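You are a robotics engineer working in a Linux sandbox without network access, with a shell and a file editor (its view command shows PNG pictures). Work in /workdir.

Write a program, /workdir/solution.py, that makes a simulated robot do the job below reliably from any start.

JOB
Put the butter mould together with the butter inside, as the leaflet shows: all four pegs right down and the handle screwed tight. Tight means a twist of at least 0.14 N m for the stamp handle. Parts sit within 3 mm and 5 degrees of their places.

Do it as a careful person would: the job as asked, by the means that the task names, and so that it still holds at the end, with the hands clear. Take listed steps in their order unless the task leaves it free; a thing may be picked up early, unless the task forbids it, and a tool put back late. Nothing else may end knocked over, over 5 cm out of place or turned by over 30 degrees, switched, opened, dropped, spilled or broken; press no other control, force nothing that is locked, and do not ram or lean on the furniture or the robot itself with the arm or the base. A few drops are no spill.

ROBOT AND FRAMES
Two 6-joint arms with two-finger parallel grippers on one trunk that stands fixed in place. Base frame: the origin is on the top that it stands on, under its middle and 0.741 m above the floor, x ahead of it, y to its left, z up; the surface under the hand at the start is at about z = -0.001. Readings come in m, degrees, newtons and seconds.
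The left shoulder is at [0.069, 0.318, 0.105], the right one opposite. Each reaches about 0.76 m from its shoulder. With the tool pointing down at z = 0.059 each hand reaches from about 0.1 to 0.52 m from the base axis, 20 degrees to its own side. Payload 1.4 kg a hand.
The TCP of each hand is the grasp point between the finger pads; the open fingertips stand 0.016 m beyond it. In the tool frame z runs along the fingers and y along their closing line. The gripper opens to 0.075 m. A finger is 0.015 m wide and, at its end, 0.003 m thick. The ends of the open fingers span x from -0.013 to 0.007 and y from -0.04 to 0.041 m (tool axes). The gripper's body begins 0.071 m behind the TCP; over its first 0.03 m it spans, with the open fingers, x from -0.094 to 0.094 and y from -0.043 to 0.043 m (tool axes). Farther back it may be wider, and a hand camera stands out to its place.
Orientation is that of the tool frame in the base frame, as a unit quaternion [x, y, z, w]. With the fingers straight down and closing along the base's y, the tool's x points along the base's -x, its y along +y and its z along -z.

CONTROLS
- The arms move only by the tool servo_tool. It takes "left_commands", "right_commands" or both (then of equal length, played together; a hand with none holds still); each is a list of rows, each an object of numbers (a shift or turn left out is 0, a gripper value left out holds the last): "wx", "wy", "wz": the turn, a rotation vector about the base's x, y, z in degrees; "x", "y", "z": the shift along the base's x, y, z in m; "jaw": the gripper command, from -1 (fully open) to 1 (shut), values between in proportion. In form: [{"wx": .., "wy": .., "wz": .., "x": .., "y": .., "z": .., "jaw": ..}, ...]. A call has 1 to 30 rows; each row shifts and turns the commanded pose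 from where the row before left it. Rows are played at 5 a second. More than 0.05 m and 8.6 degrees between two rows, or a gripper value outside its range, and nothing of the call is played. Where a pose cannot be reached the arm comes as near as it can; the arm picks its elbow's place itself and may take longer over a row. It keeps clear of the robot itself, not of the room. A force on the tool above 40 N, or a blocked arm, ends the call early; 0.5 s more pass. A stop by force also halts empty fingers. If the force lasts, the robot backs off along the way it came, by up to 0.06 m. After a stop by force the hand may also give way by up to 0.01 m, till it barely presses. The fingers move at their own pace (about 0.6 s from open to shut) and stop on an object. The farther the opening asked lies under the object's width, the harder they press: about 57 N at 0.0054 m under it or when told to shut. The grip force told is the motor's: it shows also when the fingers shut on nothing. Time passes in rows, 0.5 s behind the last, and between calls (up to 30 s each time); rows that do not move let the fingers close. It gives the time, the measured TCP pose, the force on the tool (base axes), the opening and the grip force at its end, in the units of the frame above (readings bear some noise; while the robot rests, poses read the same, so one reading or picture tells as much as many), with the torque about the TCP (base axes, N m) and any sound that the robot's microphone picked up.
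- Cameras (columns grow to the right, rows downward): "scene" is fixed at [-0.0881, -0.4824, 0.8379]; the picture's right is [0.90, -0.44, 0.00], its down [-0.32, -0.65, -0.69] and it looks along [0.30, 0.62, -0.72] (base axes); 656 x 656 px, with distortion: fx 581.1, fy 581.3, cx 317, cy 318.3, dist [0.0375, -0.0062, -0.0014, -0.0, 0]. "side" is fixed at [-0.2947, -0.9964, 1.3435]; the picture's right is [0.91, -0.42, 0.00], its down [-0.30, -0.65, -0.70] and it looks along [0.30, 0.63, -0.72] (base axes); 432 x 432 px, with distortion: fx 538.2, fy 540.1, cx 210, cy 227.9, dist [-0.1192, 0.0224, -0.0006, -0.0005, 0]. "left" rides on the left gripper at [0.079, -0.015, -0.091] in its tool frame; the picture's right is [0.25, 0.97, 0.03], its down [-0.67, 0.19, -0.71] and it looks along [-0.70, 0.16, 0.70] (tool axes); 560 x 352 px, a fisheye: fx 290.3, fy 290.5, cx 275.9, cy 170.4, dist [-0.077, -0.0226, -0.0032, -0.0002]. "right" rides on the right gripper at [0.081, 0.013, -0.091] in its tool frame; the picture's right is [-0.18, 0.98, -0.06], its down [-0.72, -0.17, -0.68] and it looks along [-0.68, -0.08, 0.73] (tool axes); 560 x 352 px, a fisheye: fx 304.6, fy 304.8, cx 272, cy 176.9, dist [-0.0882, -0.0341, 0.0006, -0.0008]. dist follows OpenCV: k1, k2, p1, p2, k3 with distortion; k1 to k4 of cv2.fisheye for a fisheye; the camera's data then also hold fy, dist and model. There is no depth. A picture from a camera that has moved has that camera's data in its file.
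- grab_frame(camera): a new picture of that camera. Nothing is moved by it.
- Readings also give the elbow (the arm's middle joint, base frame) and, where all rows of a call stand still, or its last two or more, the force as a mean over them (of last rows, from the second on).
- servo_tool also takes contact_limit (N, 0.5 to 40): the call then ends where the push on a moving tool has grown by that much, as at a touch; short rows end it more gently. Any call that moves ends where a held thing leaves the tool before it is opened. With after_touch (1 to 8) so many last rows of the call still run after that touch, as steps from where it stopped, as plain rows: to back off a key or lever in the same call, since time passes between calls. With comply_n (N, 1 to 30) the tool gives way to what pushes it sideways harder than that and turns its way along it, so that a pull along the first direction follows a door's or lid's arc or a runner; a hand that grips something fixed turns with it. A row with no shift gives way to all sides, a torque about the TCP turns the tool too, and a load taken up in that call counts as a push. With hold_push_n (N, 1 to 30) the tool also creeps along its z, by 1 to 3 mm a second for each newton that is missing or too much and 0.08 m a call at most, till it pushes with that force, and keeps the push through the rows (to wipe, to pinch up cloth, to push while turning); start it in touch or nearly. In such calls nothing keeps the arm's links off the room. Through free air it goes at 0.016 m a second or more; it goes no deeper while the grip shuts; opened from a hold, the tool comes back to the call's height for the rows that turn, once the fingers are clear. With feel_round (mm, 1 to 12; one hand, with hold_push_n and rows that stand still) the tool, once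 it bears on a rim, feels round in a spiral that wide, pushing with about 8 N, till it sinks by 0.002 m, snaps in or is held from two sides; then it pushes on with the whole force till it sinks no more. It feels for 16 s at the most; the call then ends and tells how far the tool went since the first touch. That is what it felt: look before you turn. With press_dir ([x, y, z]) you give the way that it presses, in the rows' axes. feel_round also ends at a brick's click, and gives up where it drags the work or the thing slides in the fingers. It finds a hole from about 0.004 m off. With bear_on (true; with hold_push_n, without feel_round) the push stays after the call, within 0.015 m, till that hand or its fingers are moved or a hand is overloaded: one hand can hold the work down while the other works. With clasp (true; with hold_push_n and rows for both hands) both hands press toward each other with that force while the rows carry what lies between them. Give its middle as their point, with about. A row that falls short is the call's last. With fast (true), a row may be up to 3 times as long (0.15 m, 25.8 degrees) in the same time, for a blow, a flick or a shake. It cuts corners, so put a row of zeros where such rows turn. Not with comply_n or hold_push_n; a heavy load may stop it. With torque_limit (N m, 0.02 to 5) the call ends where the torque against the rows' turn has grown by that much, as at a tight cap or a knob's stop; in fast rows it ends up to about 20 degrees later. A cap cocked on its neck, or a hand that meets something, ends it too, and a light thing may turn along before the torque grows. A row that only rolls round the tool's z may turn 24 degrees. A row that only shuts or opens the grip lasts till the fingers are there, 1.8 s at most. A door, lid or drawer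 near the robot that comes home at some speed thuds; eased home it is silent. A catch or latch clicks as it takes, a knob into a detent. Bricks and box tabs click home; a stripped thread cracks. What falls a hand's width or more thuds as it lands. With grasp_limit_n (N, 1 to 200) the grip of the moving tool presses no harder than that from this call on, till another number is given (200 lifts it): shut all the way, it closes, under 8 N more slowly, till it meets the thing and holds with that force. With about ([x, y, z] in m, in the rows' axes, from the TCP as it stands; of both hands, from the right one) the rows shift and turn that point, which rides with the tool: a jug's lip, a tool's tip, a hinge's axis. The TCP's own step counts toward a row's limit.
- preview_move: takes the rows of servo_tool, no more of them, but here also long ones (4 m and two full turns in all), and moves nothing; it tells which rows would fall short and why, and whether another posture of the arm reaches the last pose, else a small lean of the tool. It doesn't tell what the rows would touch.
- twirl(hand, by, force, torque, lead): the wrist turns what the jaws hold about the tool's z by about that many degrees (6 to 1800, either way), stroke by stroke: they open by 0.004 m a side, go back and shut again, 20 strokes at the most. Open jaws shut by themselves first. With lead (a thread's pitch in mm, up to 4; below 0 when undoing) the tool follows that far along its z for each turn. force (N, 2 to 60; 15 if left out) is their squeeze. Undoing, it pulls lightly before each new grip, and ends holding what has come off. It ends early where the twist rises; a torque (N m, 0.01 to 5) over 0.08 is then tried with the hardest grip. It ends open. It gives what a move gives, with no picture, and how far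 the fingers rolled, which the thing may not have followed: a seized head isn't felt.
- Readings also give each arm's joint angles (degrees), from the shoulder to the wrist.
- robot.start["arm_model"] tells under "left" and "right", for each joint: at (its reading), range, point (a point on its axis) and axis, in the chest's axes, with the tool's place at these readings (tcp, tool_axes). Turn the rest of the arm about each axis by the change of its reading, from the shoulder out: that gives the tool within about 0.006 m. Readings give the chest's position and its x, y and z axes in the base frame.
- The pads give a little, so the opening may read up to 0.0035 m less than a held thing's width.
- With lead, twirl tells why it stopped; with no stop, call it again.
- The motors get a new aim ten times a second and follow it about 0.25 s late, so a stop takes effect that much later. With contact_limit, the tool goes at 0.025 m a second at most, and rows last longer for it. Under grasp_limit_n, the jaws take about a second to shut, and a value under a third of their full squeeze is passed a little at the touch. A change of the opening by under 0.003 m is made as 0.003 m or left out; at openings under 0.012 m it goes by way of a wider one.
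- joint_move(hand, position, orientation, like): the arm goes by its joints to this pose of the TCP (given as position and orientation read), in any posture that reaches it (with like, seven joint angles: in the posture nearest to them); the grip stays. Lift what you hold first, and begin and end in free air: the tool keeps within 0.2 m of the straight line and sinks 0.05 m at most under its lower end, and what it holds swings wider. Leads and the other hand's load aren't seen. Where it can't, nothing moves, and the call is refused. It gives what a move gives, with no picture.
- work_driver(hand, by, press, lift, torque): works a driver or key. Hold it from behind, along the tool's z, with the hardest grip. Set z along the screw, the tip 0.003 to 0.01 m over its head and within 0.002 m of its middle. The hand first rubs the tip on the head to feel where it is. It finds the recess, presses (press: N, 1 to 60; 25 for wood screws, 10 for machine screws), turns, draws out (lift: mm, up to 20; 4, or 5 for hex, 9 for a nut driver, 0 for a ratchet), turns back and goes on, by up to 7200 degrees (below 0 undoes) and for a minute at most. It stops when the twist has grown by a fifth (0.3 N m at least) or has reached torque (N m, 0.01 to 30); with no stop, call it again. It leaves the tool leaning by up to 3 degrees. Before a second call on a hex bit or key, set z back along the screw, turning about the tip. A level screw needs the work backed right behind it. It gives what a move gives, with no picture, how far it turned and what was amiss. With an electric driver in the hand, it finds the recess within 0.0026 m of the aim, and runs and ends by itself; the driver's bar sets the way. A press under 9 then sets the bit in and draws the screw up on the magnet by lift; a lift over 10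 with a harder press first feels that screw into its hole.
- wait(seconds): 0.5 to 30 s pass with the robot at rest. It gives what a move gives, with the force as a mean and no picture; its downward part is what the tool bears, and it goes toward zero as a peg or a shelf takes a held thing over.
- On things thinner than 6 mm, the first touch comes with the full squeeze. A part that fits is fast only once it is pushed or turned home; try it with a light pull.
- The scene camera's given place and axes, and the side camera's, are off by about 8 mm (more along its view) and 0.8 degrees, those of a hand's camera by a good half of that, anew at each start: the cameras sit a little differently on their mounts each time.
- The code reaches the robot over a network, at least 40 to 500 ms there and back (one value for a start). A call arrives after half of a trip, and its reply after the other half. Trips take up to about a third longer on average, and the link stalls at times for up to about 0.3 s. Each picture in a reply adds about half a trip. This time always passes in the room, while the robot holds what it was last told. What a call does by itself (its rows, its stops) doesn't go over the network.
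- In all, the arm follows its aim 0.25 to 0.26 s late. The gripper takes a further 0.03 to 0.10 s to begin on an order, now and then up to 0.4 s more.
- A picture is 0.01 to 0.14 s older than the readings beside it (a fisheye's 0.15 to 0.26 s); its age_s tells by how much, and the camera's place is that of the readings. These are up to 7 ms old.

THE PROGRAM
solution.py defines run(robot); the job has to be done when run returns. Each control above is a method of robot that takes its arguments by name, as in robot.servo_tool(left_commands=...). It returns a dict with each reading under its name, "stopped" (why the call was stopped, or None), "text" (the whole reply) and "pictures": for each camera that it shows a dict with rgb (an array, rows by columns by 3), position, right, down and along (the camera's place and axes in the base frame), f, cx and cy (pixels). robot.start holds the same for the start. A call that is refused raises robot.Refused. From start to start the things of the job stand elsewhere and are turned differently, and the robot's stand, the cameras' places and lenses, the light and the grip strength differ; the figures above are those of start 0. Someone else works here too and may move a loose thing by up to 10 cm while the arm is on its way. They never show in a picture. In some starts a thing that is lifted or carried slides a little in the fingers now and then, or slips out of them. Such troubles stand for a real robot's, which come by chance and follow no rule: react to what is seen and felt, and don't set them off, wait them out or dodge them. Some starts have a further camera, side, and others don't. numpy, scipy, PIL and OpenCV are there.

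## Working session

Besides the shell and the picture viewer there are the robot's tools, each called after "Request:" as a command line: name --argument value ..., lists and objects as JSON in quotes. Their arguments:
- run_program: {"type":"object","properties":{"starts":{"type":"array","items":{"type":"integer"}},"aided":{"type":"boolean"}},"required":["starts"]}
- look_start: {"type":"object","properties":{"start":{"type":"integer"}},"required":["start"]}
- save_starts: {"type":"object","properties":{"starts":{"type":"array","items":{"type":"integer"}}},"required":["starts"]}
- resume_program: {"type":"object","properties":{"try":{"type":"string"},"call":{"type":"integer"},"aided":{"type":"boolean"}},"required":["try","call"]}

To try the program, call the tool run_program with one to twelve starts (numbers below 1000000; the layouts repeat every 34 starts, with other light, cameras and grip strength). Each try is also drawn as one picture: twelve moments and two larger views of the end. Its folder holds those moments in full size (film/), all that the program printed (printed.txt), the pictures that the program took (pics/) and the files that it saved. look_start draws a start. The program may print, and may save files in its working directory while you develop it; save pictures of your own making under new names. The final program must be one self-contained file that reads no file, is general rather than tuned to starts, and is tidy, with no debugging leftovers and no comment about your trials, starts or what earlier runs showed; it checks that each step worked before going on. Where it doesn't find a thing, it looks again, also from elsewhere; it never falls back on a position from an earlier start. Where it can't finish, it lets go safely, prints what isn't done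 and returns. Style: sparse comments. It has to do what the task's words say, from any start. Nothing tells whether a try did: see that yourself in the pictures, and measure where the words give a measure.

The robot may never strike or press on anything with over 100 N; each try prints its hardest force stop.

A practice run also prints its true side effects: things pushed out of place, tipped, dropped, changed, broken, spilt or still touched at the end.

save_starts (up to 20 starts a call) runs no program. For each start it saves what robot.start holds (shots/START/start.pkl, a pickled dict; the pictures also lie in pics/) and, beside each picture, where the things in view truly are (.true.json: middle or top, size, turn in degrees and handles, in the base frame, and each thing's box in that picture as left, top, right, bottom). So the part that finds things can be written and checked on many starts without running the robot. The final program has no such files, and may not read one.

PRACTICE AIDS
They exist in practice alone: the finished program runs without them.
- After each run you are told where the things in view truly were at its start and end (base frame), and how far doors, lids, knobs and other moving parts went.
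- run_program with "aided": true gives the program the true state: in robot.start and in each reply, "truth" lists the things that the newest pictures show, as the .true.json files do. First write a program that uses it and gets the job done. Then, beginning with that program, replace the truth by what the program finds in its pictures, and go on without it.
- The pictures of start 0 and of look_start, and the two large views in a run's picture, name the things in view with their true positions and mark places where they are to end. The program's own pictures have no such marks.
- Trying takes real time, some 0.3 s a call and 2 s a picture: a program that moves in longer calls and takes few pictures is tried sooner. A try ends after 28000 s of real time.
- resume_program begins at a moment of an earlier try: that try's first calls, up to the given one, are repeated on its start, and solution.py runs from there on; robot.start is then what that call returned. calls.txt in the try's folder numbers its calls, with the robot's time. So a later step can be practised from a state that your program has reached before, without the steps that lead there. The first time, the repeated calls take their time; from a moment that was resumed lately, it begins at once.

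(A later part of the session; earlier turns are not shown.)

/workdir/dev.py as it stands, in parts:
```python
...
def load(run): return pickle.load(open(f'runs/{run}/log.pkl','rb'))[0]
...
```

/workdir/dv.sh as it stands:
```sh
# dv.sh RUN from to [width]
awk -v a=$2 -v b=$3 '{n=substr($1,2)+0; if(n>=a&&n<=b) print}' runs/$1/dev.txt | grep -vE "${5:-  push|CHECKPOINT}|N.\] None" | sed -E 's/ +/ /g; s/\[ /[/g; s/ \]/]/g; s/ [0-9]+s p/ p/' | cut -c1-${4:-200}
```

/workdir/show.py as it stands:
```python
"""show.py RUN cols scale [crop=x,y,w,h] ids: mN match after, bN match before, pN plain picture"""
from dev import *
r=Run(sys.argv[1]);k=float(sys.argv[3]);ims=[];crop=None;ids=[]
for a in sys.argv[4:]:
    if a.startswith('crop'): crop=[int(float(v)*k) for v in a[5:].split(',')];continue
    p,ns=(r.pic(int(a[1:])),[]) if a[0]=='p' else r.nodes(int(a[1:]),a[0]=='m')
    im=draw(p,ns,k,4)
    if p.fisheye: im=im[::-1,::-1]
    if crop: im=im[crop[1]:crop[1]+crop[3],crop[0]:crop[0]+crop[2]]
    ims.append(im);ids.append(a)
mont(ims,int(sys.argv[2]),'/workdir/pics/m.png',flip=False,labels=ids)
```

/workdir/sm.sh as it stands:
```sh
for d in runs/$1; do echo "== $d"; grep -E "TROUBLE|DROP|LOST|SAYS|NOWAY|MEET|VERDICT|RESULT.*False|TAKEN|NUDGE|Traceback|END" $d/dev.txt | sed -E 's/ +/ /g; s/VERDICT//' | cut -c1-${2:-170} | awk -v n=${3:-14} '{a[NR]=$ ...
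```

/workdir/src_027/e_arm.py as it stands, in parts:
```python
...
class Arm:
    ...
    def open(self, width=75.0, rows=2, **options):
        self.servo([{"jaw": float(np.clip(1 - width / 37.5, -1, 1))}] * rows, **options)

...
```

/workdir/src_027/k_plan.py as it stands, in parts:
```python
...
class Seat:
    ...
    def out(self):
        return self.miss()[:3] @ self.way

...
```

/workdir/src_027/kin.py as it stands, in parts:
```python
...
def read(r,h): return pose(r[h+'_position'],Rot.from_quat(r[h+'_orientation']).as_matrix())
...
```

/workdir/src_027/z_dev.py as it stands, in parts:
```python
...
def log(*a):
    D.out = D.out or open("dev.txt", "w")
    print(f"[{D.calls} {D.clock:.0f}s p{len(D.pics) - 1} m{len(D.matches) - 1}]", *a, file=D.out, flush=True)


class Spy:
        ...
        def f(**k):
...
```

```bash
cd /workdir && cat src/g_scene.py
```

```text
# ---------------------------------------------------------------- the things on the table

def level(shift, yaw, give=0.0):
    """Spread of a thing that stands on a level face."""
    return shift, shift, give, give, give, yaw


class Thing:
    """T is its pose on what carries it: another thing, an arm, or the table (None)."""

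    def __init__(self, kind, T, parent=None, spread=None):
        self.kind, self.shape = kind, SHAPES[kind]
        self.origin = T  # where it stood when a hand last came for it
        self.rest(parent, T, spread)

    def rest(self, parent, T, spread=None):
        """From now on the thing is expected within a spread of this pose."""
        self.parent, self.T, self.expected, self.spread = parent, T, T, spread

    def world(self):
        return self.parent.world() @ self.T if self.parent else self.T

    def centre(self):
        return apply(self.world(), self.shape.centre)

    def root(self):
        return self.parent.root() if isinstance(self.parent, Thing) else self


class View:
    """A picture, and how the arms stood when it was taken."""

    def __init__(self, data, arms, arm=None):
        self.picture, self.arm = Picture(data), arm
        if arm:
            self.read, self.way, self.width, self.slack = arm.read, arm.way, arm.width, arm.slack
        else:
            self.slack = pose(Z * ERROR_MEAN[4, 2])
        self.postures = [(a, a.q, a.width) for a in arms]
        self.paints = self.strange = None

    def mount(self):
        return self.arm.mount if self.arm else pose()

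    def unslacked(self):
        if not self.arm:
            return self.picture.pose
        return true_pose(self.arm.hand, self.arm.errors, self.arm.angles(self.read) - PLAY * self.way)

    def eye(self):
        return self.slack @ self.unslacked() @ self.mount()


def gripper(tool, width, traced=False):
    fingers = [Node(tool, pose(Y * s * width / 2), FINGERS[s], margin=0 if traced else 1.2, traced=traced) for s in SIGNS]
    return [tool, Node(tool, pose(), PALM, traced=False)] + fingers


class Match:
    """Fits the things named in spreads to a view, starting from guesses. The other things only hide them."""

    def __init__(self, view, things, spreads, doubt, reaches, guesses=()):
        self.view, self.spreads = view, spreads
        tool = Node(None, inv(view.mount()))
        self.slack = Node(tool, pose(), spread=doubt)
        self.nodes = {view.arm: tool, None: Node(self.slack, inv(view.slack @ view.unslacked()))}
        pivots = [self.slack]

        def node(thing):
            if thing not in self.nodes:
                if isinstance(thing, Arm):
                    self.nodes[thing] = Node(node(None), thing.world())
                else:
                    T = guesses[thing] if thing in guesses else thing.T
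                    about = pose(PAD if thing.parent is view.arm is not None else apply(T, thing.shape.centre))
                    pivots.append(Node(node(thing.parent), about, spread=spreads.get(thing)))
                    if thing.parent and thing not in guesses:
                        pivots[-1].prior = thing.expected @ inv(T) @ about
                    self.nodes[thing] = Node(pivots[-1], inv(about) @ T, thing.shape, margin=2 * (thing not in spreads),
                                             traced=thing in spreads)
            return self.nodes[thing]

        self.shapes = [node(t) for t in things] + (gripper(tool, view.width) if view.arm else [])
        fit(view.picture, pivots + self.shapes, reaches)

    def pose(self, thing):
        return self.nodes[thing].parent.T @ self.nodes[thing].T

    def support(self, *things):
        """The share of the things' outlines that the picture shows."""
        nodes = [self.nodes[t] for t in things]
        return sum(n.support * (n.count + 1) for n in nodes) / (sum(n.count for n in nodes) + 4)

    def merit(self, thing):
        """Like support, but an edge that another thing accounts for tells less, and the colour tells too."""
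        node, view, shares = self.nodes[thing], self.view, [0]
        if not len(node.hits):
            return 0
        for solid in thing.shape.solids:
            points = apply(node.seen(), 0.6 * solid.points[::1 + len(solid.points) // 16] + 0.4 * solid.centre)
            pixels, inside = view.picture.project(points)
            u, v = pixels[inside & unhidden(points, self.shapes, node)].round().astype(int).T
            shares += list(0.2 * paint_shares(view)[solid.paint][v, u] - 0.4 * paint_shares(view)["table"][v, u])
        return self.support(thing) * (0.6 + 0.4 * view.picture.sample(view.strange, node.hits[None])[0].mean()) + np.mean(shares)

    def tool(self):
        return inv(self.slack.T @ self.nodes[None].T)

    def accept(self):
        for thing in self.spreads:
            thing.T = self.pose(thing)
        self.view.slack = self.tool() @ inv(self.view.unslacked())


class Scene:
    def __init__(self, robot):
        self.robot = robot
        self.arms = [Arm(robot, hand) for hand in HANDS]
        self.things, self.walls = [], np.zeros((0, 3))
        self.random = np.random.default_rng(0)
        for arm in self.arms:
            data = robot.start["pictures"].get(arm.hand) or robot.grab_frame(camera=arm.hand)["pictures"][arm.hand]
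            arm.mount = inv(arm.read) @ Picture(data).pose

    def view(self, camera):
        arm = next((a for a in self.arms if a.hand == camera), None)
        return View(self.robot.grab_frame(camera=camera)["pictures"][camera], self.arms, arm)

    def family(self, root):
        return sorted((t for t in self.things if t.root() is root), key=lambda t: t is not root)

    def other(self, arm):
        return self.arms[arm is self.arms[0]]

    def inland(self, points):
        """How far points are from where a wall may stand."""
        return -(points[..., :2] @ self.walls[:, :2].T + self.walls[:, 2]).max(-1, initial=-130)

    def distance(self, points, ignore=(), table=True):
        """How far points are from the walls, from the table and from the things."""
        result = np.minimum(points[..., 2] + 130 * (not table), self.inland(points))
        for thing in self.things:
            if thing not in ignore:
                shape, local = thing.shape, apply(inv(thing.world()), points)
                near = norm(local - local.clip(shape.points.min(0), shape.points.max(0))) < result
                result[near] = np.minimum(result[near], shape.gap(local[near]))
        return result

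    def clearance(self, arm, q, width, ignore=(), load=None, beside=None):
        """The least room round the arm and round points that it carries. The other arm is as it is, or as beside."""
        (centres, radii), other, ignore = arm.balls(q, width), self.other(arm), [*ignore, arm.held]
        far, far_radii = other.balls((other.q if beside is None else beside)[None], other.width)
        rooms = [(self.distance(centres[:, :-2], ignore) - radii[:-2]).min(1), 2 * arm.own_room(q, centres, radii),
                 (norm(centres[:, :, None] - far) - radii[:, None] - far_radii).min((1, 2)) - 8]
        if load is not None:
            points = np.array([apply(T, load) for T in arm.place(q)])
            own = norm(points[:, :, None] - centres[:, None, -5:]) - radii[-5:]
            rooms += [self.distance(points, ignore).min(1), STAND.distance(points).min(1) + 10, own.min((1, 2))]
        return np.min(rooms, 0)

    def route(self, arm, goal, margin=25):
        """Joint angles that lead to the goal with room to spare, or None."""
        def raised(q, by):
            return np.clip(q + (0, -by, 0, by, 0, 0), np.minimum(LOW, q), np.maximum(HIGH - 1, q))

        def tucked(q):
            return TUCKED + q * (1, 0, 0, 0, 0, 1)

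        start = arm.q
        lifts = sorted(itertools.product((0, 7, 15, 28), repeat=2), key=sum)
        paths = [[start, raised(start, a), raised(goal, b), goal] for a, b in lifts]
        paths += [[*path[:2], tucked(start), tucked(goal), *path[2:]] for path in paths]
        detours = (start + goal) / 2 + self.random.normal((0, -15, 0, 0, 0, 0), (25, 15, 20, 20, 25, 40), (120, 6))
        paths += [[start, q, goal] for q in detours.clip(LOW + 3, HIGH - 3)]
        best, chosen = -0.6 * margin, None
        for tried, path in enumerate(paths):
            q = np.vstack([np.linspace(a, b, int(abs(b - a).max() / 3) + 2) for a, b in zip(path, path[1:])])
            room = self.clearance(arm, arm.bounded(q), arm.width, load=arm.cargo())
            room = np.min([room, 10 * arm.spare(q)[:, 2] + 60, 2 * outreach(arm.hand, q) - 150], 0)
            gone = np.r_[0, np.cumsum(abs(np.diff(q, axis=0)).max(1))]
            needed = np.minimum(np.minimum(room[0] + 0.5 * gone, room[-1] + 0.5 * (gone[-1] - gone)) - 2, margin)
            spare = (room - needed).min()
            if spare > best and room.min() > min(room[0], room[-1], 8) - 2:
                best, chosen = spare, np.array(path[1:])
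            if best >= -margin * (tried > 30):
                break
        return chosen

    def travel(self, arm, goal, margin=25):
        for extra in (0, 20):
            path = self.route(arm, goal, margin + extra)
            if path is None and goal is not arm.parking:
                self.park(arm)
                path = self.route(arm, goal, margin + extra)
            if path is None:
                log("NOWAY", arm.q, goal, self.clearance(arm, np.array([arm.q, goal]), arm.width, load=arm.cargo()))  #DEV
                raise Trouble("there is no free way for the arm")
            done = arm.follow(path, 22 if arm.held or extra else 32)
            arm.slack = pose()
            if done:
                return
        raise Trouble("the arm is stopped on its way")

    def park(self, arm):
        if abs(arm.q - arm.bounded(arm.parking)).max() > 5:
            self.travel(arm, arm.parking)
            arm.relax()

    def viewpoints(self, arm, target, near, count):
        """Postures from which the hand's camera sees a point past the fingers, the close and steep ones first."""
        def gazes():
            tools = forward(arm.hand, q + arm.errors[0])
            return (tools @ arm.mount)[:, :3, 3], tools[:, :3, :3] @ unit(np.array([-0.5, 0, 1]))

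        q = self.random.uniform((0, -50, -62, -75, -60, -112), (0, 60, 65, -5, 60, 112), (30000, 6))
        eyes, gaze = gazes()
        hits = eyes + gaze * (target - eyes)[:, 2:] / gaze[:, 2:]
        q[:, 0] = (heading(target - FOOT[arm.hand]) - heading((hits - FOOT[arm.hand]).T) + 180) % 360 - 180
        eyes, gaze = gazes()
        rays, far = unit(target - eyes), norm(target - eyes)
        ahead = (rays * gaze).sum(1)
        good = (ahead > 0.96) & (far > near) & (rays[:, 2] < -0.45) & (eyes[:, 2] > 190) & (abs(q[:, 0]) < 130)
        q = q[good][np.argsort((far + 400 * rays[:, 2] - 2500 * ahead)[good])][:4 * count]
        q = q[(arm.spare(q).min(1) > 0) & (outreach(arm.hand, q) > 100)]
        return q[self.clearance(arm, q, 75, load=arm.cargo()) > 50][:count] if len(q) else q
```

```bash
cd /workdir && sh sm.sh '027_start14' 220 20; sh sm.sh '027_start3' 200 24
```

```text
== runs/027_start14
[199 551s p61 m229] DROP long side [215.8 97.8 74.8]
[200 554s p61 m229] LOST long side
[200 554s p61 m229] NOWAY [ 55.1 26.8 -21.2 -7.9 -0.7 61.7] [-65. -14. -14. -8. 0. 0.] [ 3.7 78. ]
[200 554s p61 m229] TROUBLE there is no free way for the arm
[200 554s p61 m229] NOWAY [ 55.1 26.8 -21.2 -7.9 -0.7 61.7] [-65. -14. -14. -8. 0. 0.] [ 3.7 78. ]
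[200 554s p61 m229] TROUBLE there is no free way for the arm
[200 554s p61 m229] NOWAY [ 55.1 26.8 -21.2 -7.9 -0.7 61.7] [-65. -14. -14. -8. 0. 0.] [ 3.7 78. ]
[200 554s p61 m229] TROUBLE there is no free way for the arm
[200 554s p61 m229] NOWAY [ 55.1 26.8 -21.2 -7.9 -0.7 61.7] [-65. -14. -14. -8. 0. 0.] [ 3.7 78. ]
[200 554s p61 m229] TROUBLE there is no free way for the arm
[200 554s p61 m229] Traceback (most recent call last):
[206 569s p62 m229]  side 266.0/45, side 352.6/33, piece 256.9/57, piece 258.0/57, peg 172.5/0, peg 206.8/0, peg 244.9/0, peg 285.4/0, block 357.3/83, stamp 242.6/12, handle 280.7/85
[206 569s p62 m229] END cpu 69
== runs/027_start3
[104 292s p35 m177] DROP long side [247.2 448.1 73.5]
[105 297s p35 m177] SAYS servo_tool ['heard: thud'] None
[105 297s p35 m177] LOST long side
[215 512s p61 m381] DROP end piece [147.9 428.7 74. ]
[216 518s p61 m381] LOST end piece
[239 587s p65 m563] MEET [-46.8 -28.3 39.3 -64.4 -12.2 80.9] [-4.3 10.5 32. ] [62.2 0. 9.3]
[358 773s p86 m593] slide? long side 0.49 -> 0.67 [-33.7 0. 0. -0. 0. -0.4] TAKEN
[358 773s p86 m611] slide? end piece 0.17 -> 0.81 [-0.3 31.5 0. 0. -0. -0.5] TAKEN
[368 792s p89 m632] LOST board
[424 931s p110 m695] SAYS servo_tool ["left hand out of reach, approached as far as the arm can: row 3 (row 3: the arm can't take that pose from this posture; short by 0.008 m and 1.0 degrees)"] None
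[455 1006s p122 m731] TROUBLE the board is not to be found
[509 1134s p143 m794] SAYS servo_tool ['left hand out of reach, approached as far as the arm can: row 1 (row 1: joint 4 at its end (1 is at the shoulder); short by 0.006 m and 1.0 degrees)'] None
[520 1159s p147 m806] SAYS servo_tool ['left hand out of reach, approached as far as the arm can: row 1 (row 1: joint 4 at its end (1 is at the shoulder); short by 0.017 m and 3.0 degrees)'] None
[558 1250s p162 m851] TROUBLE the board is not to be found
[645 1473s p196 m953] TROUBLE the board is not to be found
[699 1595s p218 m1019] SAYS servo_tool ['left hand out of reach, approached as far as the arm can: row 1 (row 1: joint 4 at its end (1 is at the shoulder); short by 0.012 m and 3.0 degrees)'] None
[704 1608s p219 m1022] SAYS servo_tool ['the right upper arm leant on something, up to 4 N'] None
[741 1696s p234 m1067] TROUBLE the board is not to be found
[743 1701s p235 m1068] LOST board
[836 1920s p273 m1182] TROUBLE the board is not to be found
[928 2142s p310 m1290] TROUBLE the board is not to be found
[1017 2365s p346 m1395] TROUBLE the board is not to be found
[1106 2577s p383 m1506] TROUBLE the board is not to be found
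[1106 2577s p383 m1506] Traceback (most recent call last):
[1113 2592s p384 m1506]  side 428.9/37, side 380.8/23, piece 6.8/180, piece 359.1/30, peg 219.5/0, peg 262.7/0, peg 306.4/0, peg 350.8/0, block 261.3/80, stamp 355.7/71, handle 236.2/85
[1113 2592s p384 m1506] END cpu 269
... 28
```

```bash
cd /workdir && sh dv.sh 027_start3 290 372 210; sed -n '345,372p' runs/027_start3/calls.txt | cut -c1-160
```

```text
[290 p73 m571] settled [36.6 2.4 0.2 0.5 -0.6 0.2] [0. 0.3 -0.2]
[294 p74 m572] look 0.83 slack [-0.5 -1.6 -1.7 0. 0.4 0.2] | board 0.88/169 [-1.6 0.7 0. 0. -0. 0.1] | end piece 0.85/56 [0.2 -0. 0. -0.1 0.1 -0.1]
[294 p74 m572] pecked [32.3 -2.6 0.3 -0.7 -0.1 0.] [0. -1.1 1.9] [-0.6, 0.7, 1.5] true [92.6 3.5 54.] t179 err [-0.7 5.7 1.6]
[297 p75 m573] look 0.82 slack [-0. 1.3 0.7 -0.2 -0.3 -0.1] | board 0.88/163 [1.3 -0.5 -0. -0. 0. 0.] | end piece 0.77/53 [0.3 0. -0.1 -0. -0. -0.]
[297 p75 m573] settled [35.1 2.6 -0. 0.7 -0. 0.1] true [96.1 7.1 53.] t180 err [0. 4.8 0.9]
[300 p75 m573] settled [37.4 0.7 -0.9 0.5 -0.8 -0.] [0. 0.3 -0.2]
[303 p76 m574] look 0.80 slack [0.1 -0.7 -0.6 -0. 0.3 0.1] | board 0.88/168 [-0.7 0.5 0. 0. -0. 0.1] | end piece 0.85/35 [-0.6 -0. 0.2 -0.1 -0.1 0.]
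[303 p76 m574] pecked [32.4 -1.1 -0.7 0. -0.8 0.3] [0. 0.7 -0.5] [0.1, 4.4, 0.8] true [92.3 5.5 53.] t179 err [-0.7 6.6 1.6]
[308 p77 m575] look 0.80 slack [-0. 0.3 0.4 -0. -0.1 -0.] | board 0.87/163 [0.3 -0.2 -0. -0. 0. -0.] | end piece 0.83/59 [0.4 0. -0.1 0.1 0.4 -0.]
[308 p77 m575] settled [36.4 0.6 0.5 -0.4 -0.8 -0.1] true [96.2 6.1 54.] t179 err [-0.7 5.3 1.4]
[308 p77 m575] settled [36.4 0.6 0.5 -0.4 -0.8 -0.1] [0. 1.2 1.2]
[311 p78 m576] look 0.83 slack [-0.1 -0.4 0.1 0.2 -0.1 -0.1] | board 0.88/167 [-0.4 -0.1 0. -0. 0. -0.2] | end piece 0.82/53 [0.2 0. -0.1 0. -0.2 -0.]
[311 p78 m576] pecked [31.8 3.1 -0. 0.7 -0.4 0.6] [0. 1.1 -0.8] [0.7, 3.2, -0.1] true [92. 7.5 53.] t179 err [-0.7 4.8 0.9]
[313 p79 m577] look 0.83 slack [0.2 0.4 0.3 0. -0.1 0.] | board 0.87/162 [0.4 -0. -0. -0. 0. -0.1] | end piece 0.74/57 [-0.1 -0.1 0.2 -0.1 -0.1 0.1]
[313 p79 m577] settled [37.6 1.2 1.3 0.5 0.1 0.5] true [98.4 5.5 54.] t180 err [-0.3 4.6 0.6]
[313 p79 m577] settled [37.6 1.2 1.3 0.5 0.1 0.5] [0. 0.9 1.1]
[316 p80 m578] look 0.81 slack [-0.1 -0.5 -0.9 -0.1 0.2 0.1] | board 0.87/169 [-0.5 0.5 0. 0. -0. 0.1] | end piece 0.77/44 [-0.2 0. -0.1 0. 0. -0.]
[316 p80 m578] pecked [31.7 0.4 -0.8 0.2 -0.5 0.2] [0. 1.1 -0.9] [0.3, 3.4, 1.3] true [92.1 6.5 53.] t179 err [-0.3 6.2 1.7]
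[320 p81 m579] look 0.84 slack [0. 0.7 1.2 0. -0.2 -0.2] | board 0.86/162 [0.7 -0.7 -0. -0. 0. -0.] | end piece 0.83/56 [-0.2 0.1 0.2 0. -0.1 -0.1]
[320 p81 m579] settled [36.2 1.2 2.3 0.2 -0.1 -0.2] true [97.4 5.3 55.] t179 err [0.3 4.2 0.6]
[328 p81 m579] settled [37.1 1.3 2.3 0.3 0.5 -0.1] [0. 1. 1.7]
[331 p82 m580] look 0.85 slack [0.3 -0.2 0. 0. 0. 0.] | board 0.88/167 [-0.2 0.2 -0. 0. 0. 0.] | end piece 0.79/57 [-0.3 0.1 0. 0. 0.1 0.]
[331 p82 m580] pecked [31.4 0.8 2.6 -0. -0.5 0.5] [0. 0.5 0.9] [-0.9, -0.3, 0.3] true [92.3 5.5 56.] t179 err [0.2 4.7 1.3]
[333 p83 m581] look 0.83 slack [-0.3 0.5 -0.6 -0.2 0.1 0.2] | board 0.89/161 [0.5 0.1 0. 0. -0. -0.1] | end piece 0.79/48 [0.6 -0. -0.2 -0.1 -0.1 -0.1]
[333 p83 m581] settled [36.5 1.4 -0.6 0.3 0.3 -0.1] true [98.2 6.4 53.] t180 err [0.5 5.2 1.5]
[341 p83 m581] settled [36.8 0.5 0.1 0.1 0.1 0.] [0. 0.7 1.]
[343 p84 m582] look 0.85 slack [-0.3 -0.2 -0.1 0.1 -0.1 -0.1] | board 0.88/167 [-0.2 -0.1 0. -0. 0. 0.1] | end piece 0.87/58 [0.1 -0.1 0. 0.1 0.2 0.1]
[343 p84 m582] pecked [31.3 2. 0.6 0.3 -0.4 0.4] [0. 1. 0.2] [-1.4, -3.2, -0.2] true [92.1 6.5 54.] t179 err [0.1 4.6 1.3]
[349 p84 m582] pushed [-1.3 2.7 -0.7 0.1 0.4 0.2]
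[354 p85 m583] look 0.62 slack [0. -0.1 0.1 -0.1 0.2 0.1] | board 0.82/128 [-1.2 -0.3 0. 0. -0. -0.3] | end piece 0.76/66 [-1.7 -1.2 -1.1 0.1 0.4 0.9]
[354 p85 m583] RESULT end piece True 0.76/66 [1.2 0.9 -1.1 -0.4 0.1 0.9] true [61.7 6.7 52.] t180 err [-0.5 5.6 1.]
[358 p86 m584] look 0.70 slack [0.1 0.1 -0.3 0.2 0.2 0.] | board 0.84/230 [1.7 -1.9 -0. 0. 0. 0.]
[358 p86 m593] slide? long side 0.49 -> 0.67 [-33.7 0. 0. -0. 0. -0.4] TAKEN
[358 p86 m611] slide? end piece 0.17 -> 0.81 [-0.3 31.5 0. 0. -0. -0.5] TAKEN
[358 p86 m629] slide? end piece 0.60 -> 0.67 [0.5 0. -0. 0.1 -0. 0.3] 
[358 p86 m629] CREEP [0.3 -34.3 -34.8 0.2] ['[-32.7', '-36.6'] ['[-34.1', '36.1'] ['[-95.2', '0.1'] ['[61.7', '6.7']
[358 p86 m629] PLAN end piece left tilt -0 cost 1.0 direct
[360 p87 m630] look 0.73 slack [-0. 0.1 -1.6 0. -0.1 0.] | board 0.82/132 [-1.8 0.8 0. 0. 0. -0.5]
[360 p87 m630] part 0.77/103 err [-0.9 2.7 -0.1]
[362 p88 m631] look 0.75 slack [-0.4 0.2 0.6 -0.1 -0.1 -0.2] | board 0.75/126 [-0.2 0.4 -0. 0. 0. 0.3]
[362 p88 m631] part 0.75/109 err [-1.1 2.9 -0.1]
[365 p88 m631] gripped 11.5 52.0 [-0.1 -0.6 1. 0.2 0.1 0.5]
[368 p89 m632] look 0.34 slack [-0.1 0.3 0.7 -0.4 0.9 -0.] | board 0.38/100 [-4.1 2.2 -0. -0. 0. 0.5] | end piece 0.83/95 [-0.9 0.1 0. -0. 0.1 -0.4]
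[368 p89 m632] LOST board
[370 p90 m635] find board False 0.54+0.49 [236.2 110.2 18.2] None err [-1.2 2.8 -3.2]
345 748.6 s servo_tool
346 750.1 s servo_tool
347 751.5 s servo_tool
348 753.1 s servo_tool
349 754.6 s servo_tool
350 756.0 s servo_tool
351 757.1 s servo_tool
352 760.1 s servo_tool
353 761.5 s servo_tool
354 761.5 s grab_frame
355 767.2 s servo_tool
356 768.6 s servo_tool
357 772.6 s servo_tool
358 772.7 s grab_frame
359 779.4 s servo_tool
360 779.5 s grab_frame
361 781.4 s servo_tool
362 781.4 s grab_frame
363 782.7 s servo_tool
364 785.2 s servo_tool
365 786.8 s servo_tool
366 789.5 s servo_tool
367 791.5 s servo_tool
368 791.6 s grab_frame
369 796.3 s servo_tool
370 796.3 s grab_frame
371 801.1 s servo_tool
372 802.4 s servo_tool
```

```bash
cd /workdir && sh dv.sh 027_start3 236 290 210; python3 show.py 027_start3 2 1.3 p72 p84 p85 p86
```

```text
[238 p65 m563] gripped 63.6 52.3 [-2.7 3.1 -0. -0.6 -0.6 0.6]
[239 p65 m563] MEET [-46.8 -28.3 39.3 -64.4 -12.2 80.9] [-4.3 10.5 32.] [62.2 0. 9.3]
[243 p66 m564] look 0.00 slack [0. 0. 0. 0. 0. 0.] | end piece 0.93/197 [1.6 0.3 -0.3 -0.1 2. 0.6]
[245 p67 m565] look 0.74 slack [-0.1 0.8 -0. 0.5 0. 0.1] | end piece 0.74/90 [-3.6 2.8 -1.5 0.1 -0.1 -0.6]
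[245 p67 m565] part 0.74/90 err [-3.3 -1.2 -1.8]
[247 p68 m566] look 0.74 slack [-1.1 1.5 -1. 0.1 0.4 -0.1] | end piece 0.74/103 [1.1 -1.5 0.2 -0. -0.7 -0.]
[247 p68 m566] part 0.74/103 err [-3.2 0.2 -0.7]
[255 p68 m566] gripped 11.5 51.5 [0.6 0.7 -2.5 -0.2 -0.7 0.]
[261 p69 m567] look 0.85 slack [-0.9 0. -1.2 0.2 0.1 -0.2] | board 0.88/108 [0.5 0. 0. 0. 0. 0.1] | end piece 0.79/58 [1.6 -0.1 -0.4 -0. -0.5 0.3]
[266 p70 m568] look 0.84 slack [0.9 0.4 -0.5 -0. 0.1 0.1] | board 0.89/162 [0.4 1. -0. 0. -0. 0.1] | end piece 0.84/51 [-0.1 0.2 0.1 0.1 -0.4 -0.1]
[266 p70 m568] felt -1.3 [39. -0.5 -0.1 1.2 0.2 -0.] true [100.8 2.8 53.] t180 err [0.7 4. 1.]
[268 p71 m569] look 0.83 slack [0.2 -0.3 -0.1 0.1 -0. 0.] | board 0.88/163 [-0.3 0.2 -0. -0. 0. -0.] | end piece 0.89/50 [-0. 0.1 -0. -0.1 0. -0.2]
[268 p71 m569] settled [38.8 -0.7 -0.1 1.1 0.4 0.2] true [100.8 2.8 53.] t180 err [0.7 4.1 1.]
[276 p71 m569] settled [38.4 -0.6 -0.1 1.2 0.5 0.1] [0. 0. 0.]
[279 p72 m570] look 0.82 slack [0.1 -0.7 -1. -0.3 0.5 0.2] | board 0.87/170 [-0.7 0.8 0. 0. -0. 0.4] | end piece 0.85/56 [-0.1 0. -0. 0.1 0.1 0.1]
[279 p72 m570] pecked [31.8 -3.9 0.8 -0.8 -0. 0.1] [0. -1.1 1.2] [0.2, 5.3, 0.4] true [92.7 2.5 54.] t179 err [-0. 6. 1.1]
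[282 p73 m571] look 0.84 slack [0.1 0.9 1.3 0.1 -0.4 -0.2] | board 0.89/162 [0.9 -0.8 -0. -0. 0. -0.3] | end piece 0.81/50 [-0. 0. 0. -0. -0.1 0.]
[282 p73 m571] settled [37. 4.2 -0.2 0.8 -0.3 0.4] true [97.9 8.4 53.] t179 err [0.1 4.7 1.1]
[290 p73 m571] settled [36.6 2.4 0.2 0.5 -0.6 0.2] [0. 0.3 -0.2]
```

View /workdir/pics/m.png

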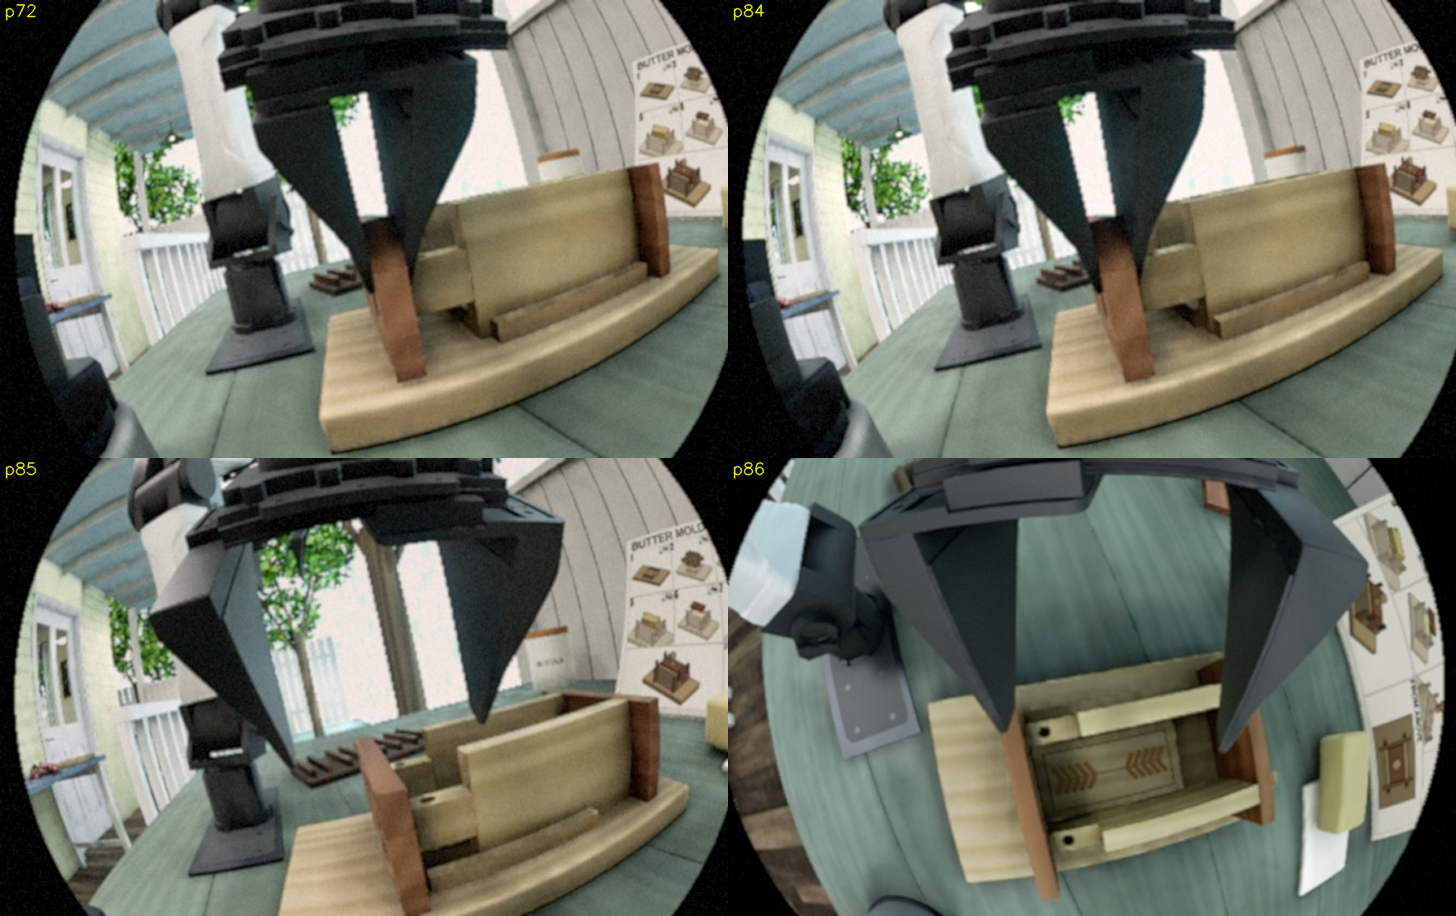

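```bash
cd /workdir && ls runs | sed 's/_.*//' | uniq -c | tr '\n' ' '; echo; cat > t63.py <<'E'
import glob,re,numpy as np
for d in sorted(glob.glob('runs/02[0-7]_*')):
    try: L=open(d+'/dev.txt').read().split('\n')
    except: continue
    cur=None;out=[]
    for l in L:
        m=re.search(r'PLAN (end piece|\S+ ?\S*) (left|right) tilt (\S+)',l)
        if m: cur=[m.group(3)] if m.group(1)=='end piece' else None
        if cur is not None and 'pecked' in l:
            v=[float(x) for x in re.search(r'pecked \[([^\]]*)\]',l).group(1).split()]
            e=re.search(r'err \[([^\]]*)\]',l)
            cur.append('%.0f'%abs(v[0])+('(%s)'%e.group(1).split()[1] if e else ''))
        if cur is not None and 'RESULT end' in l:
            if len(cur)>1: out.append(' '.join(cur))
            cur=None
    cr=[np.abs([float(x) for x in re.search(r'CREEP \[([^\]]*)\]',l).group(1).split()]).max() for l in L if 'CREEP' in l]
    print(d[5:],' | '.join(out),'creep %.0f'%max(cr,default=0))
E
python3 t63.py | awk '{printf "%s;  ", $0; if(NR%2==0) print ""}' | cut -c1-220; cat src/b_shapes.py | head -40
```

```text
      1 003       1 004       1 005       1 006       6 007       2 008       3 010       2 011       1 012       1 013       6 014      12 015      12 016       2 017      12 018      12 019       6 020       4 021      12 022       3 023       8 024       8 025       4 026      12 027 
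020_start2  creep 0;  020_start20  creep 0;  
020_start3  creep 0;  020_start7  creep 0;  
020_start8  creep 0;  020_start9  creep 0;  
021_start2  creep 0;  021_start20  creep 0;  
021_start3  creep 0;  021_start7  creep 0;  
022_start0 -0 29(-0.) | -0 31(0.1) creep 3;  022_start14 -0 26(0.2) | -0 31(1.7) creep 2;  
022_start17 40 30(1.1) | 30 36(1.3) 33(1.8) 34(1.4) 32(1.5) 30(1.4) creep 4;  022_start19 -0 29(0.2) | -0 30(0.9) creep 2;  
022_start21 -0 25(1.2) | -0 31(1.1) creep 2;  022_start25 10 26(-0.2) | 10 30(1.) creep 3;  
022_start27 20 31(0.4) | -0 30(0.3) creep 3;  022_start28  creep 0;  
022_start31 -0 29(0.1) | -0 30(-0.1) creep 4;  022_start32 -0 32(0.9) | -0 29(0.6) creep 2;  
022_start4  creep 0;  022_start7 -0 29(-0.5) | -0 31(0.7) creep 4;  
023_start2  creep 0;  023_start3  creep 0;  
023_start31  creep 0;  024_start1 40 30(1.4) | 40 30(1.7) creep 1;  
024_start12 -180 33(-0.) 30(-0.3) | 10 32(1.2) creep 3;  024_start19 -0 30(0.7) creep 1;  
024_start28 -0 33(-4.7) 34(-4.5) 27(-4.1) creep 4;  024_start31 -0 25(0.6) | 165 35(-0.2) creep 5;  
024_start4 -0 28(1.7) | -0 30(2.1) creep 1;  024_start5 10 30(2.3) | 10 29(0.1) creep 1;  
024_start9 -0 29(1.2) | -0 32(0.7) creep 2;  025_start10 10 30(0.6) | 10 29(1.3) creep 1;  
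025_start11 -0 31(0.3) | -0 30(1.1) creep 2;  025_start13 30 27(1.6) | -0 30(0.7) creep 2;  
025_start15 30 30(3.3) | 30 34(1.3) creep 14;  025_start2  creep 0;  
025_start3 -0 31(-0.4) | -0 30(-0.7) creep 2;  025_start6  creep 0;  
025_start8 -0 26(1.5) | -0 32(0.5) creep 3;  027_start14  creep 0;  
027_start16 -0 28(1.3) | -0 28(-0.1) creep 2;  027_start17 -160 32(-0.8) | -0 29(0.2) creep 9;  
027_start18 -0 30(0.5) | -0 32(-0.2) creep 3;  027_start2 -0 28(0.1) | 165 33(1.6) 32(2.3) creep 2;  
027_start20 -0 28(2.7) | -0 32(0.2) creep 2;  027_start21 -0 31(0.8) | -0 28(0.9) creep 2;  
027_start22 -0 30(0.7) | -0 30(2.8) creep 1;  027_start23 -0 29(0.5) | -0 31(1.1) creep 2;  
027_start24 -0 30(0.7) | -0 35(-1.) 33(-1.6) creep 4;  027_start3 -0 30(-0.4) | -0 32(6.) 32(5.7) 32(6.6) 32(4.8) 32(6.2) 31(4.7) 31(4.6) creep 35;  
027_start7 -15 30(-1.2) | -0 32(1.8) creep 2;  


# ---------------------------------------------------------------- the things' shapes

def finger(side):
    def section(z, back, inner, outer):
        return [(x, side * y, z) for x in (5.7, back) for y in (inner, outer)]

    kink = section(-11.1, -29.7, 0.92, 7.62)
    return Shape([Solid(section(15.15, 5.5, -0.6, 2.7) + section(12.95, -7.5, -0.47, 3.11) + kink),
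                  Solid(kink + section(-48.5, -64.4, 3.1, 23.2) + section(-64, -78.7, 4.0, 23.2))])


def tenon(side):
    return Solid([(side * x, y, z) for x, cut in ((55, 0), (84.3, 0), (89, 2.3))
                  for y in (cut - 6.9, 6.9 - cut) for z in (20.2 + cut, 43.9 - cut)], "pale")


def pat(x, y, z, r):
    corner = unit(np.array([v for v in itertools.product((0, 1.0), repeat=3) if max(v)])) * r + (x - r, y - r, z - r)
    return Solid(np.vstack([corner * s + Z * z for s in itertools.product(SIGNS, repeat=3)]), "pale")


def page(x, up, wide, high):
    """Corners of a rectangle on the leaflet."""
    return apply(pose((0, -96, 3), rot(X * 62.1)), [(x + a * wide, up + b * high, 0) for a in SIGNS for b in SIGNS])


SIGNS = (-1, 1)
FINGERS = {side: finger(side) for side in SIGNS}
PAD = np.array([-3.0, 0, 6])
PALM = Shape([box((-94, 8), 66, (-110, -61))])
STAND = Shape([lathe([(52, 0), (52, 38), (34, 80)]), Solid(np.vstack([ring(28, 70), ring(36, 600, -190)]))]
              + [Solid(pat(48, 122, 48, 47).points + (60, s * 300, -19)) for s in SIGNS])
PLATES = ("long side", "end piece")
SLOTS = (("end piece", -78, 6), ("end piece", -26, 6), ("long side", 26, 7), ("long side", 78, 7))
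SHAPES = {
    "board": Shape([box(129.6, 74.6, (4.8, 20), "pale"), box(54.7, 28.4, (20, 30), "pale")]
                   + [box(50, (s * 45, s * 53.8), (20, 31.5), "pale") for s in SIGNS]),
    "rack": Shape([box(60, 99.5, (1, 9.8), "dark")]
```

```bash
cd /workdir && cat dryall.sh; cat d0.txt d1.txt | head -5 | cut -c1-250; grep -h "PLAN end" runs/0{18,19,22,24,25}*/dev.txt | awk '{print $10}' | sort | uniq -c | tr '\n' ' '; cat src/z_dev.py | sed -n '1,160p'
```

```text
export OPENBLAS_NUM_THREADS=1; (python3 dry.py $(seq 0 2 33) > d0.txt 2>&1 & python3 dry.py $(seq 1 2 33) > d1.txt 2>&1; wait); sort -n d0.txt d1.txt | sed "s/'<module>:[0-9]*', //; s/calls//; s/pics [0-9]*//" | cut -c1-200
024_start1@136 long side t90 daring 4  left tilt -160 cost 134.6 None meet [-34. -47.  45. -59.  -3.  76.] 10s
024_start12@194 end piece t90 daring 0  left tilt -180 cost 131.8 None meet [ -53.   -9.   62. -145.   -7.   88.] 8s
024_start19@166 end piece t62 daring 0  left tilt 90 cost 144.3 None meet [-43. -40.  36. -50. -14. -10.] 6s
025_start6@110 long side t123 daring 16 [] 0s
024_start28@141 long side t117 daring 0  left tilt -140 cost 150.6 None meet [-45. -23.  41. -82.  -1.  67.] 8s
    115 -0       7 -180      18 10       1 165       1 20      10 30      10 40 

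# ================================================================ development only
import pickle, time, traceback
np.set_printoptions(precision=1, suppress=True, linewidth=200)
D = type("D", (), dict(pics=[], matches=[], calls=0, clock=0, truth=None, moves=[], out=None, states={}, forces=[], scene=None))


def log(*a):
    D.out = D.out or open("dev.txt", "w")
    print(f"[{D.calls} {D.clock:.0f}s p{len(D.pics) - 1} m{len(D.matches) - 1}]", *a, file=D.out, flush=True)


class Spy:
    def __init__(s, robot):
        s.r, s.start, s.Refused = robot, robot.start, robot.Refused

    def __getattr__(s, name):
        def f(**k):
            r = getattr(s.r, name)(**k)
            D.calls += 1
            D.clock = r.get("clock", D.clock)
            if name == "grab_frame":
                D.truth = r.get("truth")
                d = dict(r["pictures"][k["camera"]], truth=D.truth, camera=k["camera"])
                r["pictures"][k["camera"]]["index"] = len(D.pics)
                D.pics.append(dict(d, rgb=cv2.imencode(".jpg", np.asarray(d["rgb"]), [1, 97, cv2.IMWRITE_JPEG_SAMPLING_FACTOR, cv2.IMWRITE_JPEG_SAMPLING_FACTOR_444])[1]))
            else:
                D.forces.append((D.calls, r.get("left_force"), r.get("right_force"), r.get("left_torque"), r.get("right_torque")))
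                odd = [l for l in r["text"].splitlines() if not l.startswith(("clock", "left_", "right_", "chest", "left joints", "right joints", "stops so far"))]
                if odd or r.get("stopped"):
                    log("SAYS", name, odd, r.get("stopped"))
            return r
        return f


_view, _match, _follow, _step = View.__init__, Match.__init__, Arm.follow, Arm.step


def view_init(s, data, arms, arm=None):
    _view(s, data, arms, arm)
    s.index = data.get("index")
    if s.index is not None:
        D.pics[s.index]["arms"] = [(a.read, a.way, a.width, a.q) for a in arms]


def match_init(s, view, things, spreads, doubt, reaches, guesses=()):
    things = list(things)
    _match(s, view, things, spreads, doubt, reaches, guesses)
    D.matches.append(dict(pic=view.index, mount=view.mount(), tool=view.slack @ view.unslacked(), width=getattr(view, "width", None), doubt=doubt, reaches=reaches, slack=s.slack.T,
                          things=[(t.kind, things.index(t.parent) if t.parent in things else -1 if t.parent is None else -2, s.nodes[t].parent.prior @ s.nodes[t].T, s.pose(t), t in spreads, spreads.get(t), s.nodes[t].support, s.nodes[t].count) for t in things]))


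def follow(s, path, *a, **k):
    q = s.q
    ok = _follow(s, path, *a, **k)
    D.moves.append(("follow", s.hand, D.calls, q, np.array(path), s.q, s.angles(s.command), s.reply[s.hand + "_force"], a, k))
    return ok


def step(s, change, *a, **k):
    q = s.q
    ok = _step(s, change, *a, **k)
    D.moves.append(("step", s.hand, D.calls, q, change, s.q, s.angles(s.command), s.reply[s.hand + "_force"], a, k))
    return ok


View.__init__, Match.__init__, Arm.follow, Arm.step = view_init, match_init, follow, step


def checkpoint(job, tag):
    idx = lambda p: -1 if p is None else job.things.index(p) if isinstance(p, Thing) else p.hand
    D.states[D.calls] = dict(arms=[{k: getattr(a, k) for k in ("errors", "slack", "way", "doubt", "load", "mount", "command", "grip_width", "shy", "parking")} for a in job.arms],
                             tuned=[a.hand for a in job.tuned], walls=job.walls, things=[(t.kind, t.T, idx(t.parent), {k: v for k, v in vars(t).items() if k not in ("kind", "T", "parent", "shape")}) for t in job.things])
    log("CHECKPOINT", tag)


def restore(job, S):
    for a, d in zip(job.arms, S["arms"]):
        vars(a).update(d)
        a.note(a.reply)
    job.walls = S["walls"]
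    job.tuned = [a for a in job.arms if a.hand in S["tuned"]]
    job.things = [Thing(k, T) for k, T, *_ in S["things"]]
    for t, (_, _, p, more) in zip(job.things, S["things"]):
        vars(t).update(more)
        t.parent = None if p == -1 else job.arms[HANDS.index(p)] if p in HANDS else job.things[p]
        if p in HANDS:
            t.parent.held = t
    job.board = next(t for t in job.things if t.kind == "board")


def resumed(job, seat):
    if not RESUME or getattr(D, "live", 0):
        return False
    for t in job.things:
        if t.kind == seat.kind and t.parent is seat.base and norm((t.T - seat.T)[:3, 3]) < 25:
            seat.part, seat.filled = t, True
            job.seats.append(seat)
            return True
    D.live = 1
    seat.part = next((a.held for a in job.arms if a.held), None)


NAMES = {'board': 'mould board', 'rack': 'slotted holder', 'butter': 'butter block', 'stamp': 'butter stamp', 'handle': 'stamp handle', 'tile': 'butter tile', 'jar': 'stoneware jar'}


def error(thing, seat=None):
    """truth minus estimate; with a seat, in the board's frame"""
    def near(t):
        c = [(np.array(u["centre"]) * 1000, u) for u in D.truth or [] if u["name"] == NAMES.get(t.kind, t.kind)]
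        return min(c, key=lambda p: norm(p[0] - t.centre())) if c else (None, None)
    D.z = next((u["foot_top_z"][0] * 1000 for u in D.truth or [] if u["name"] == "mould board"), getattr(D, "z", 0))
    p, u = near(thing)
    if p is None:
        return ""
    if seat and seat.base and near(seat.root)[0] is not None:
        b, v = near(seat.root)
        yaw = v["yaw"] + 180 * round((heading(seat.root.T[:, 0]) - v["yaw"]) / 180)
        p = apply(inv(flat(*b[:2], D.z, yaw)), p)
        return "true %s t%d err %s" % (p, u["tilt"], p - apply(inv(seat.root.T), thing.centre()))
    return "err %s" % (p - Z * D.z - thing.centre())


def verdict(robot):
    T = robot.grab_frame(camera="scene").get("truth")
    if not T:
        return
    b = next(u for u in T if u["name"] == "mould board")
    B = flat(b["centre"][0] * 1000, b["centre"][1] * 1000, b["foot_top_z"][0] * 1000, b["yaw"])
    goal = {"long side": (0, 36.7, 52, 0), "end piece": (61, 0, 52, 90), "peg": (75.6, 36.7, 68, None), "butter block": (0, 0, 52, 0), "butter stamp": (0, 0, 90, 0), "stamp handle": (0, 0, 116, None)}
    out = []
    for u in T:
        if u["name"] in goal:
            g = goal[u["name"]]
            out.append("%s %.1f/%d" % (u["name"].split()[-1], norm(abs(apply(inv(B), np.array(u["centre"]) * 1000)) - g[:3]), max(u["tilt"], 0 if g[3] is None else abs((u["yaw"] - b["yaw"] - g[3] + 90) % 180 - 90))))
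    log("VERDICT", ", ".join(out))


_run = run


def run(robot):
    t0 = time.process_time()
    try:
        robot = Spy(robot)
        if RESUME:
            D.calls, S = pickle.loads(RESUME)
            Job.survey = lambda job: restore(job, S)
        (experiment or _run)(robot)
        verdict(robot)
    except Exception:
        log(traceback.format_exc())
        print("CRASH", traceback.format_exc()[-300:])
    finally:
        log("END cpu %.0f" % (time.process_time() - t0))
        pickle.dump(dict(pics=D.pics, matches=D.matches, moves=D.moves, states=D.states, forces=D.forces), open("log.pkl", "wb"))


RESUME = experiment = None
```

```bash
cd /workdir && cat > t64.py <<'E'
import glob,re,pickle,numpy as np
for d in sorted(glob.glob('runs/02[2-7]_*')):
    try: L=open(d+'/dev.txt').read().split('\n'); M=pickle.load(open(d+'/log.pkl','rb'))['matches']
    except: continue
    cur=None;out=[]
    for i,l in enumerate(L):
        m=re.search(r'PLAN (end piece|\S+ ?\S*) (left|right) tilt (\S+)',l)
        if m: cur=[] if m.group(1)=='end piece' else None
        if cur is not None and 'pecked' in l:
            v=[float(x) for x in re.search(r'pecked \[([^\]]*)\]',l).group(1).split()]
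            j=i
            while '] look' not in L[j]: j-=1
            k=int(re.search(r' m(\d+)\]',L[j]).group(1))
            s=[t[3][0,3]*np.sign(v[0]) for t in M[k]['things'] if t[0]=='long side']
            cur.append('%.1f(%.1f %.1f)'%(abs(v[0]),*s))
        if cur is not None and 'RESULT end' in l:
            if cur: out.append(' '.join(cur))
            cur=None
    if out: print(d[5:],' | '.join(out))
E
python3 t64.py | cut -c1-200
```

```text
022_start0 28.6(-2.6 -1.9) | 31.1(2.7 1.2)
022_start14 25.7(0.1 0.7) | 30.7(0.9 -0.3)
022_start17 30.4(-0.3 0.9) | 35.9(1.3 0.3) 33.0(-0.9 0.0) 33.6(-0.8 0.1) 32.0(-1.7 0.1) 29.9(-3.7 -0.1)
022_start19 28.6(-0.3 -0.4) | 29.8(-0.5 -0.1)
022_start21 25.3(-0.6 0.1) | 30.7(0.7 1.0)
022_start25 25.7(0.7 -1.1) | 29.5(0.8 0.7)
022_start27 31.1(0.1 -1.2) | 30.5(1.0 1.0)
022_start31 29.1(-2.6 -1.0) | 29.8(2.4 4.7)
022_start32 31.7(-1.1 2.2) | 29.4(0.2 0.2)
022_start7 29.2(-1.0 -1.4) | 30.6(0.2 0.6)
024_start1 30.4(1.0 2.6) | 29.9(0.5 0.3)
024_start12 33.3(1.7 1.2) 29.7(-1.5 -2.1) | 31.8(2.8 3.2)
024_start19 29.6(0.4 -0.3)
024_start28 32.8(-4.4 -0.2) 33.6(-4.4 -0.2) 27.1(-4.5 -1.2)
024_start31 25.4(-4.3 -4.1) | 35.2(4.3 3.4)
024_start4 27.5(-0.9 0.7) | 29.8(0.9 0.2)
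024_start5 29.8(2.0 -0.0) | 29.4(0.2 -0.0)
024_start9 28.8(-0.9 -1.1) | 31.9(1.0 1.8)
025_start10 29.7(-1.2 0.8) | 29.3(0.5 -0.3)
025_start11 31.0(0.7 0.5) | 30.1(0.3 -0.0)
025_start13 27.0(-0.2 -2.4) | 30.4(2.1 2.2)
025_start15 30.2(2.0 -2.1) | 34.1(0.2 6.7)
025_start3 30.6(1.3 0.3) | 29.5(1.2 1.4)
025_start8 25.6(-3.9 -2.9) | 32.3(3.2 2.2)
027_start16 27.6(-0.8 -1.2) | 28.3(0.5 0.6)
027_start17 32.4(-0.6 -0.5) | 29.2(9.2 1.0)
027_start18 30.1(-2.2 -3.1) | 32.5(2.2 2.4)
027_start2 27.6(-1.8 -2.1) | 33.1(1.3 0.8) 31.9(1.5 1.0)
027_start20 28.0(-0.5 -2.3) | 32.0(0.1 2.2)
027_start21 30.6(1.8 0.5) | 27.8(0.7 0.9)
027_start22 30.2(-0.2 0.7) | 29.6(0.7 0.3)
027_start23 28.6(-2.1 -1.3) | 30.6(1.4 1.5)
027_start24 29.7(-1.2 -4.1) | 35.4(0.8 3.5) 33.4(0.2 3.5)
027_start3 29.6(1.1 0.4) | 31.8(0.5 2.1) 32.3(-0.1 -0.5) 32.4(-0.7 -0.8) 31.8(0.0 -1.9) 31.7(-0.0 -1.5) 31.4(0.0 -2.3) 31.3(0.0 -2.4)
027_start7 29.7(0.7 0.5) | 31.5(1.5 2.3)
```

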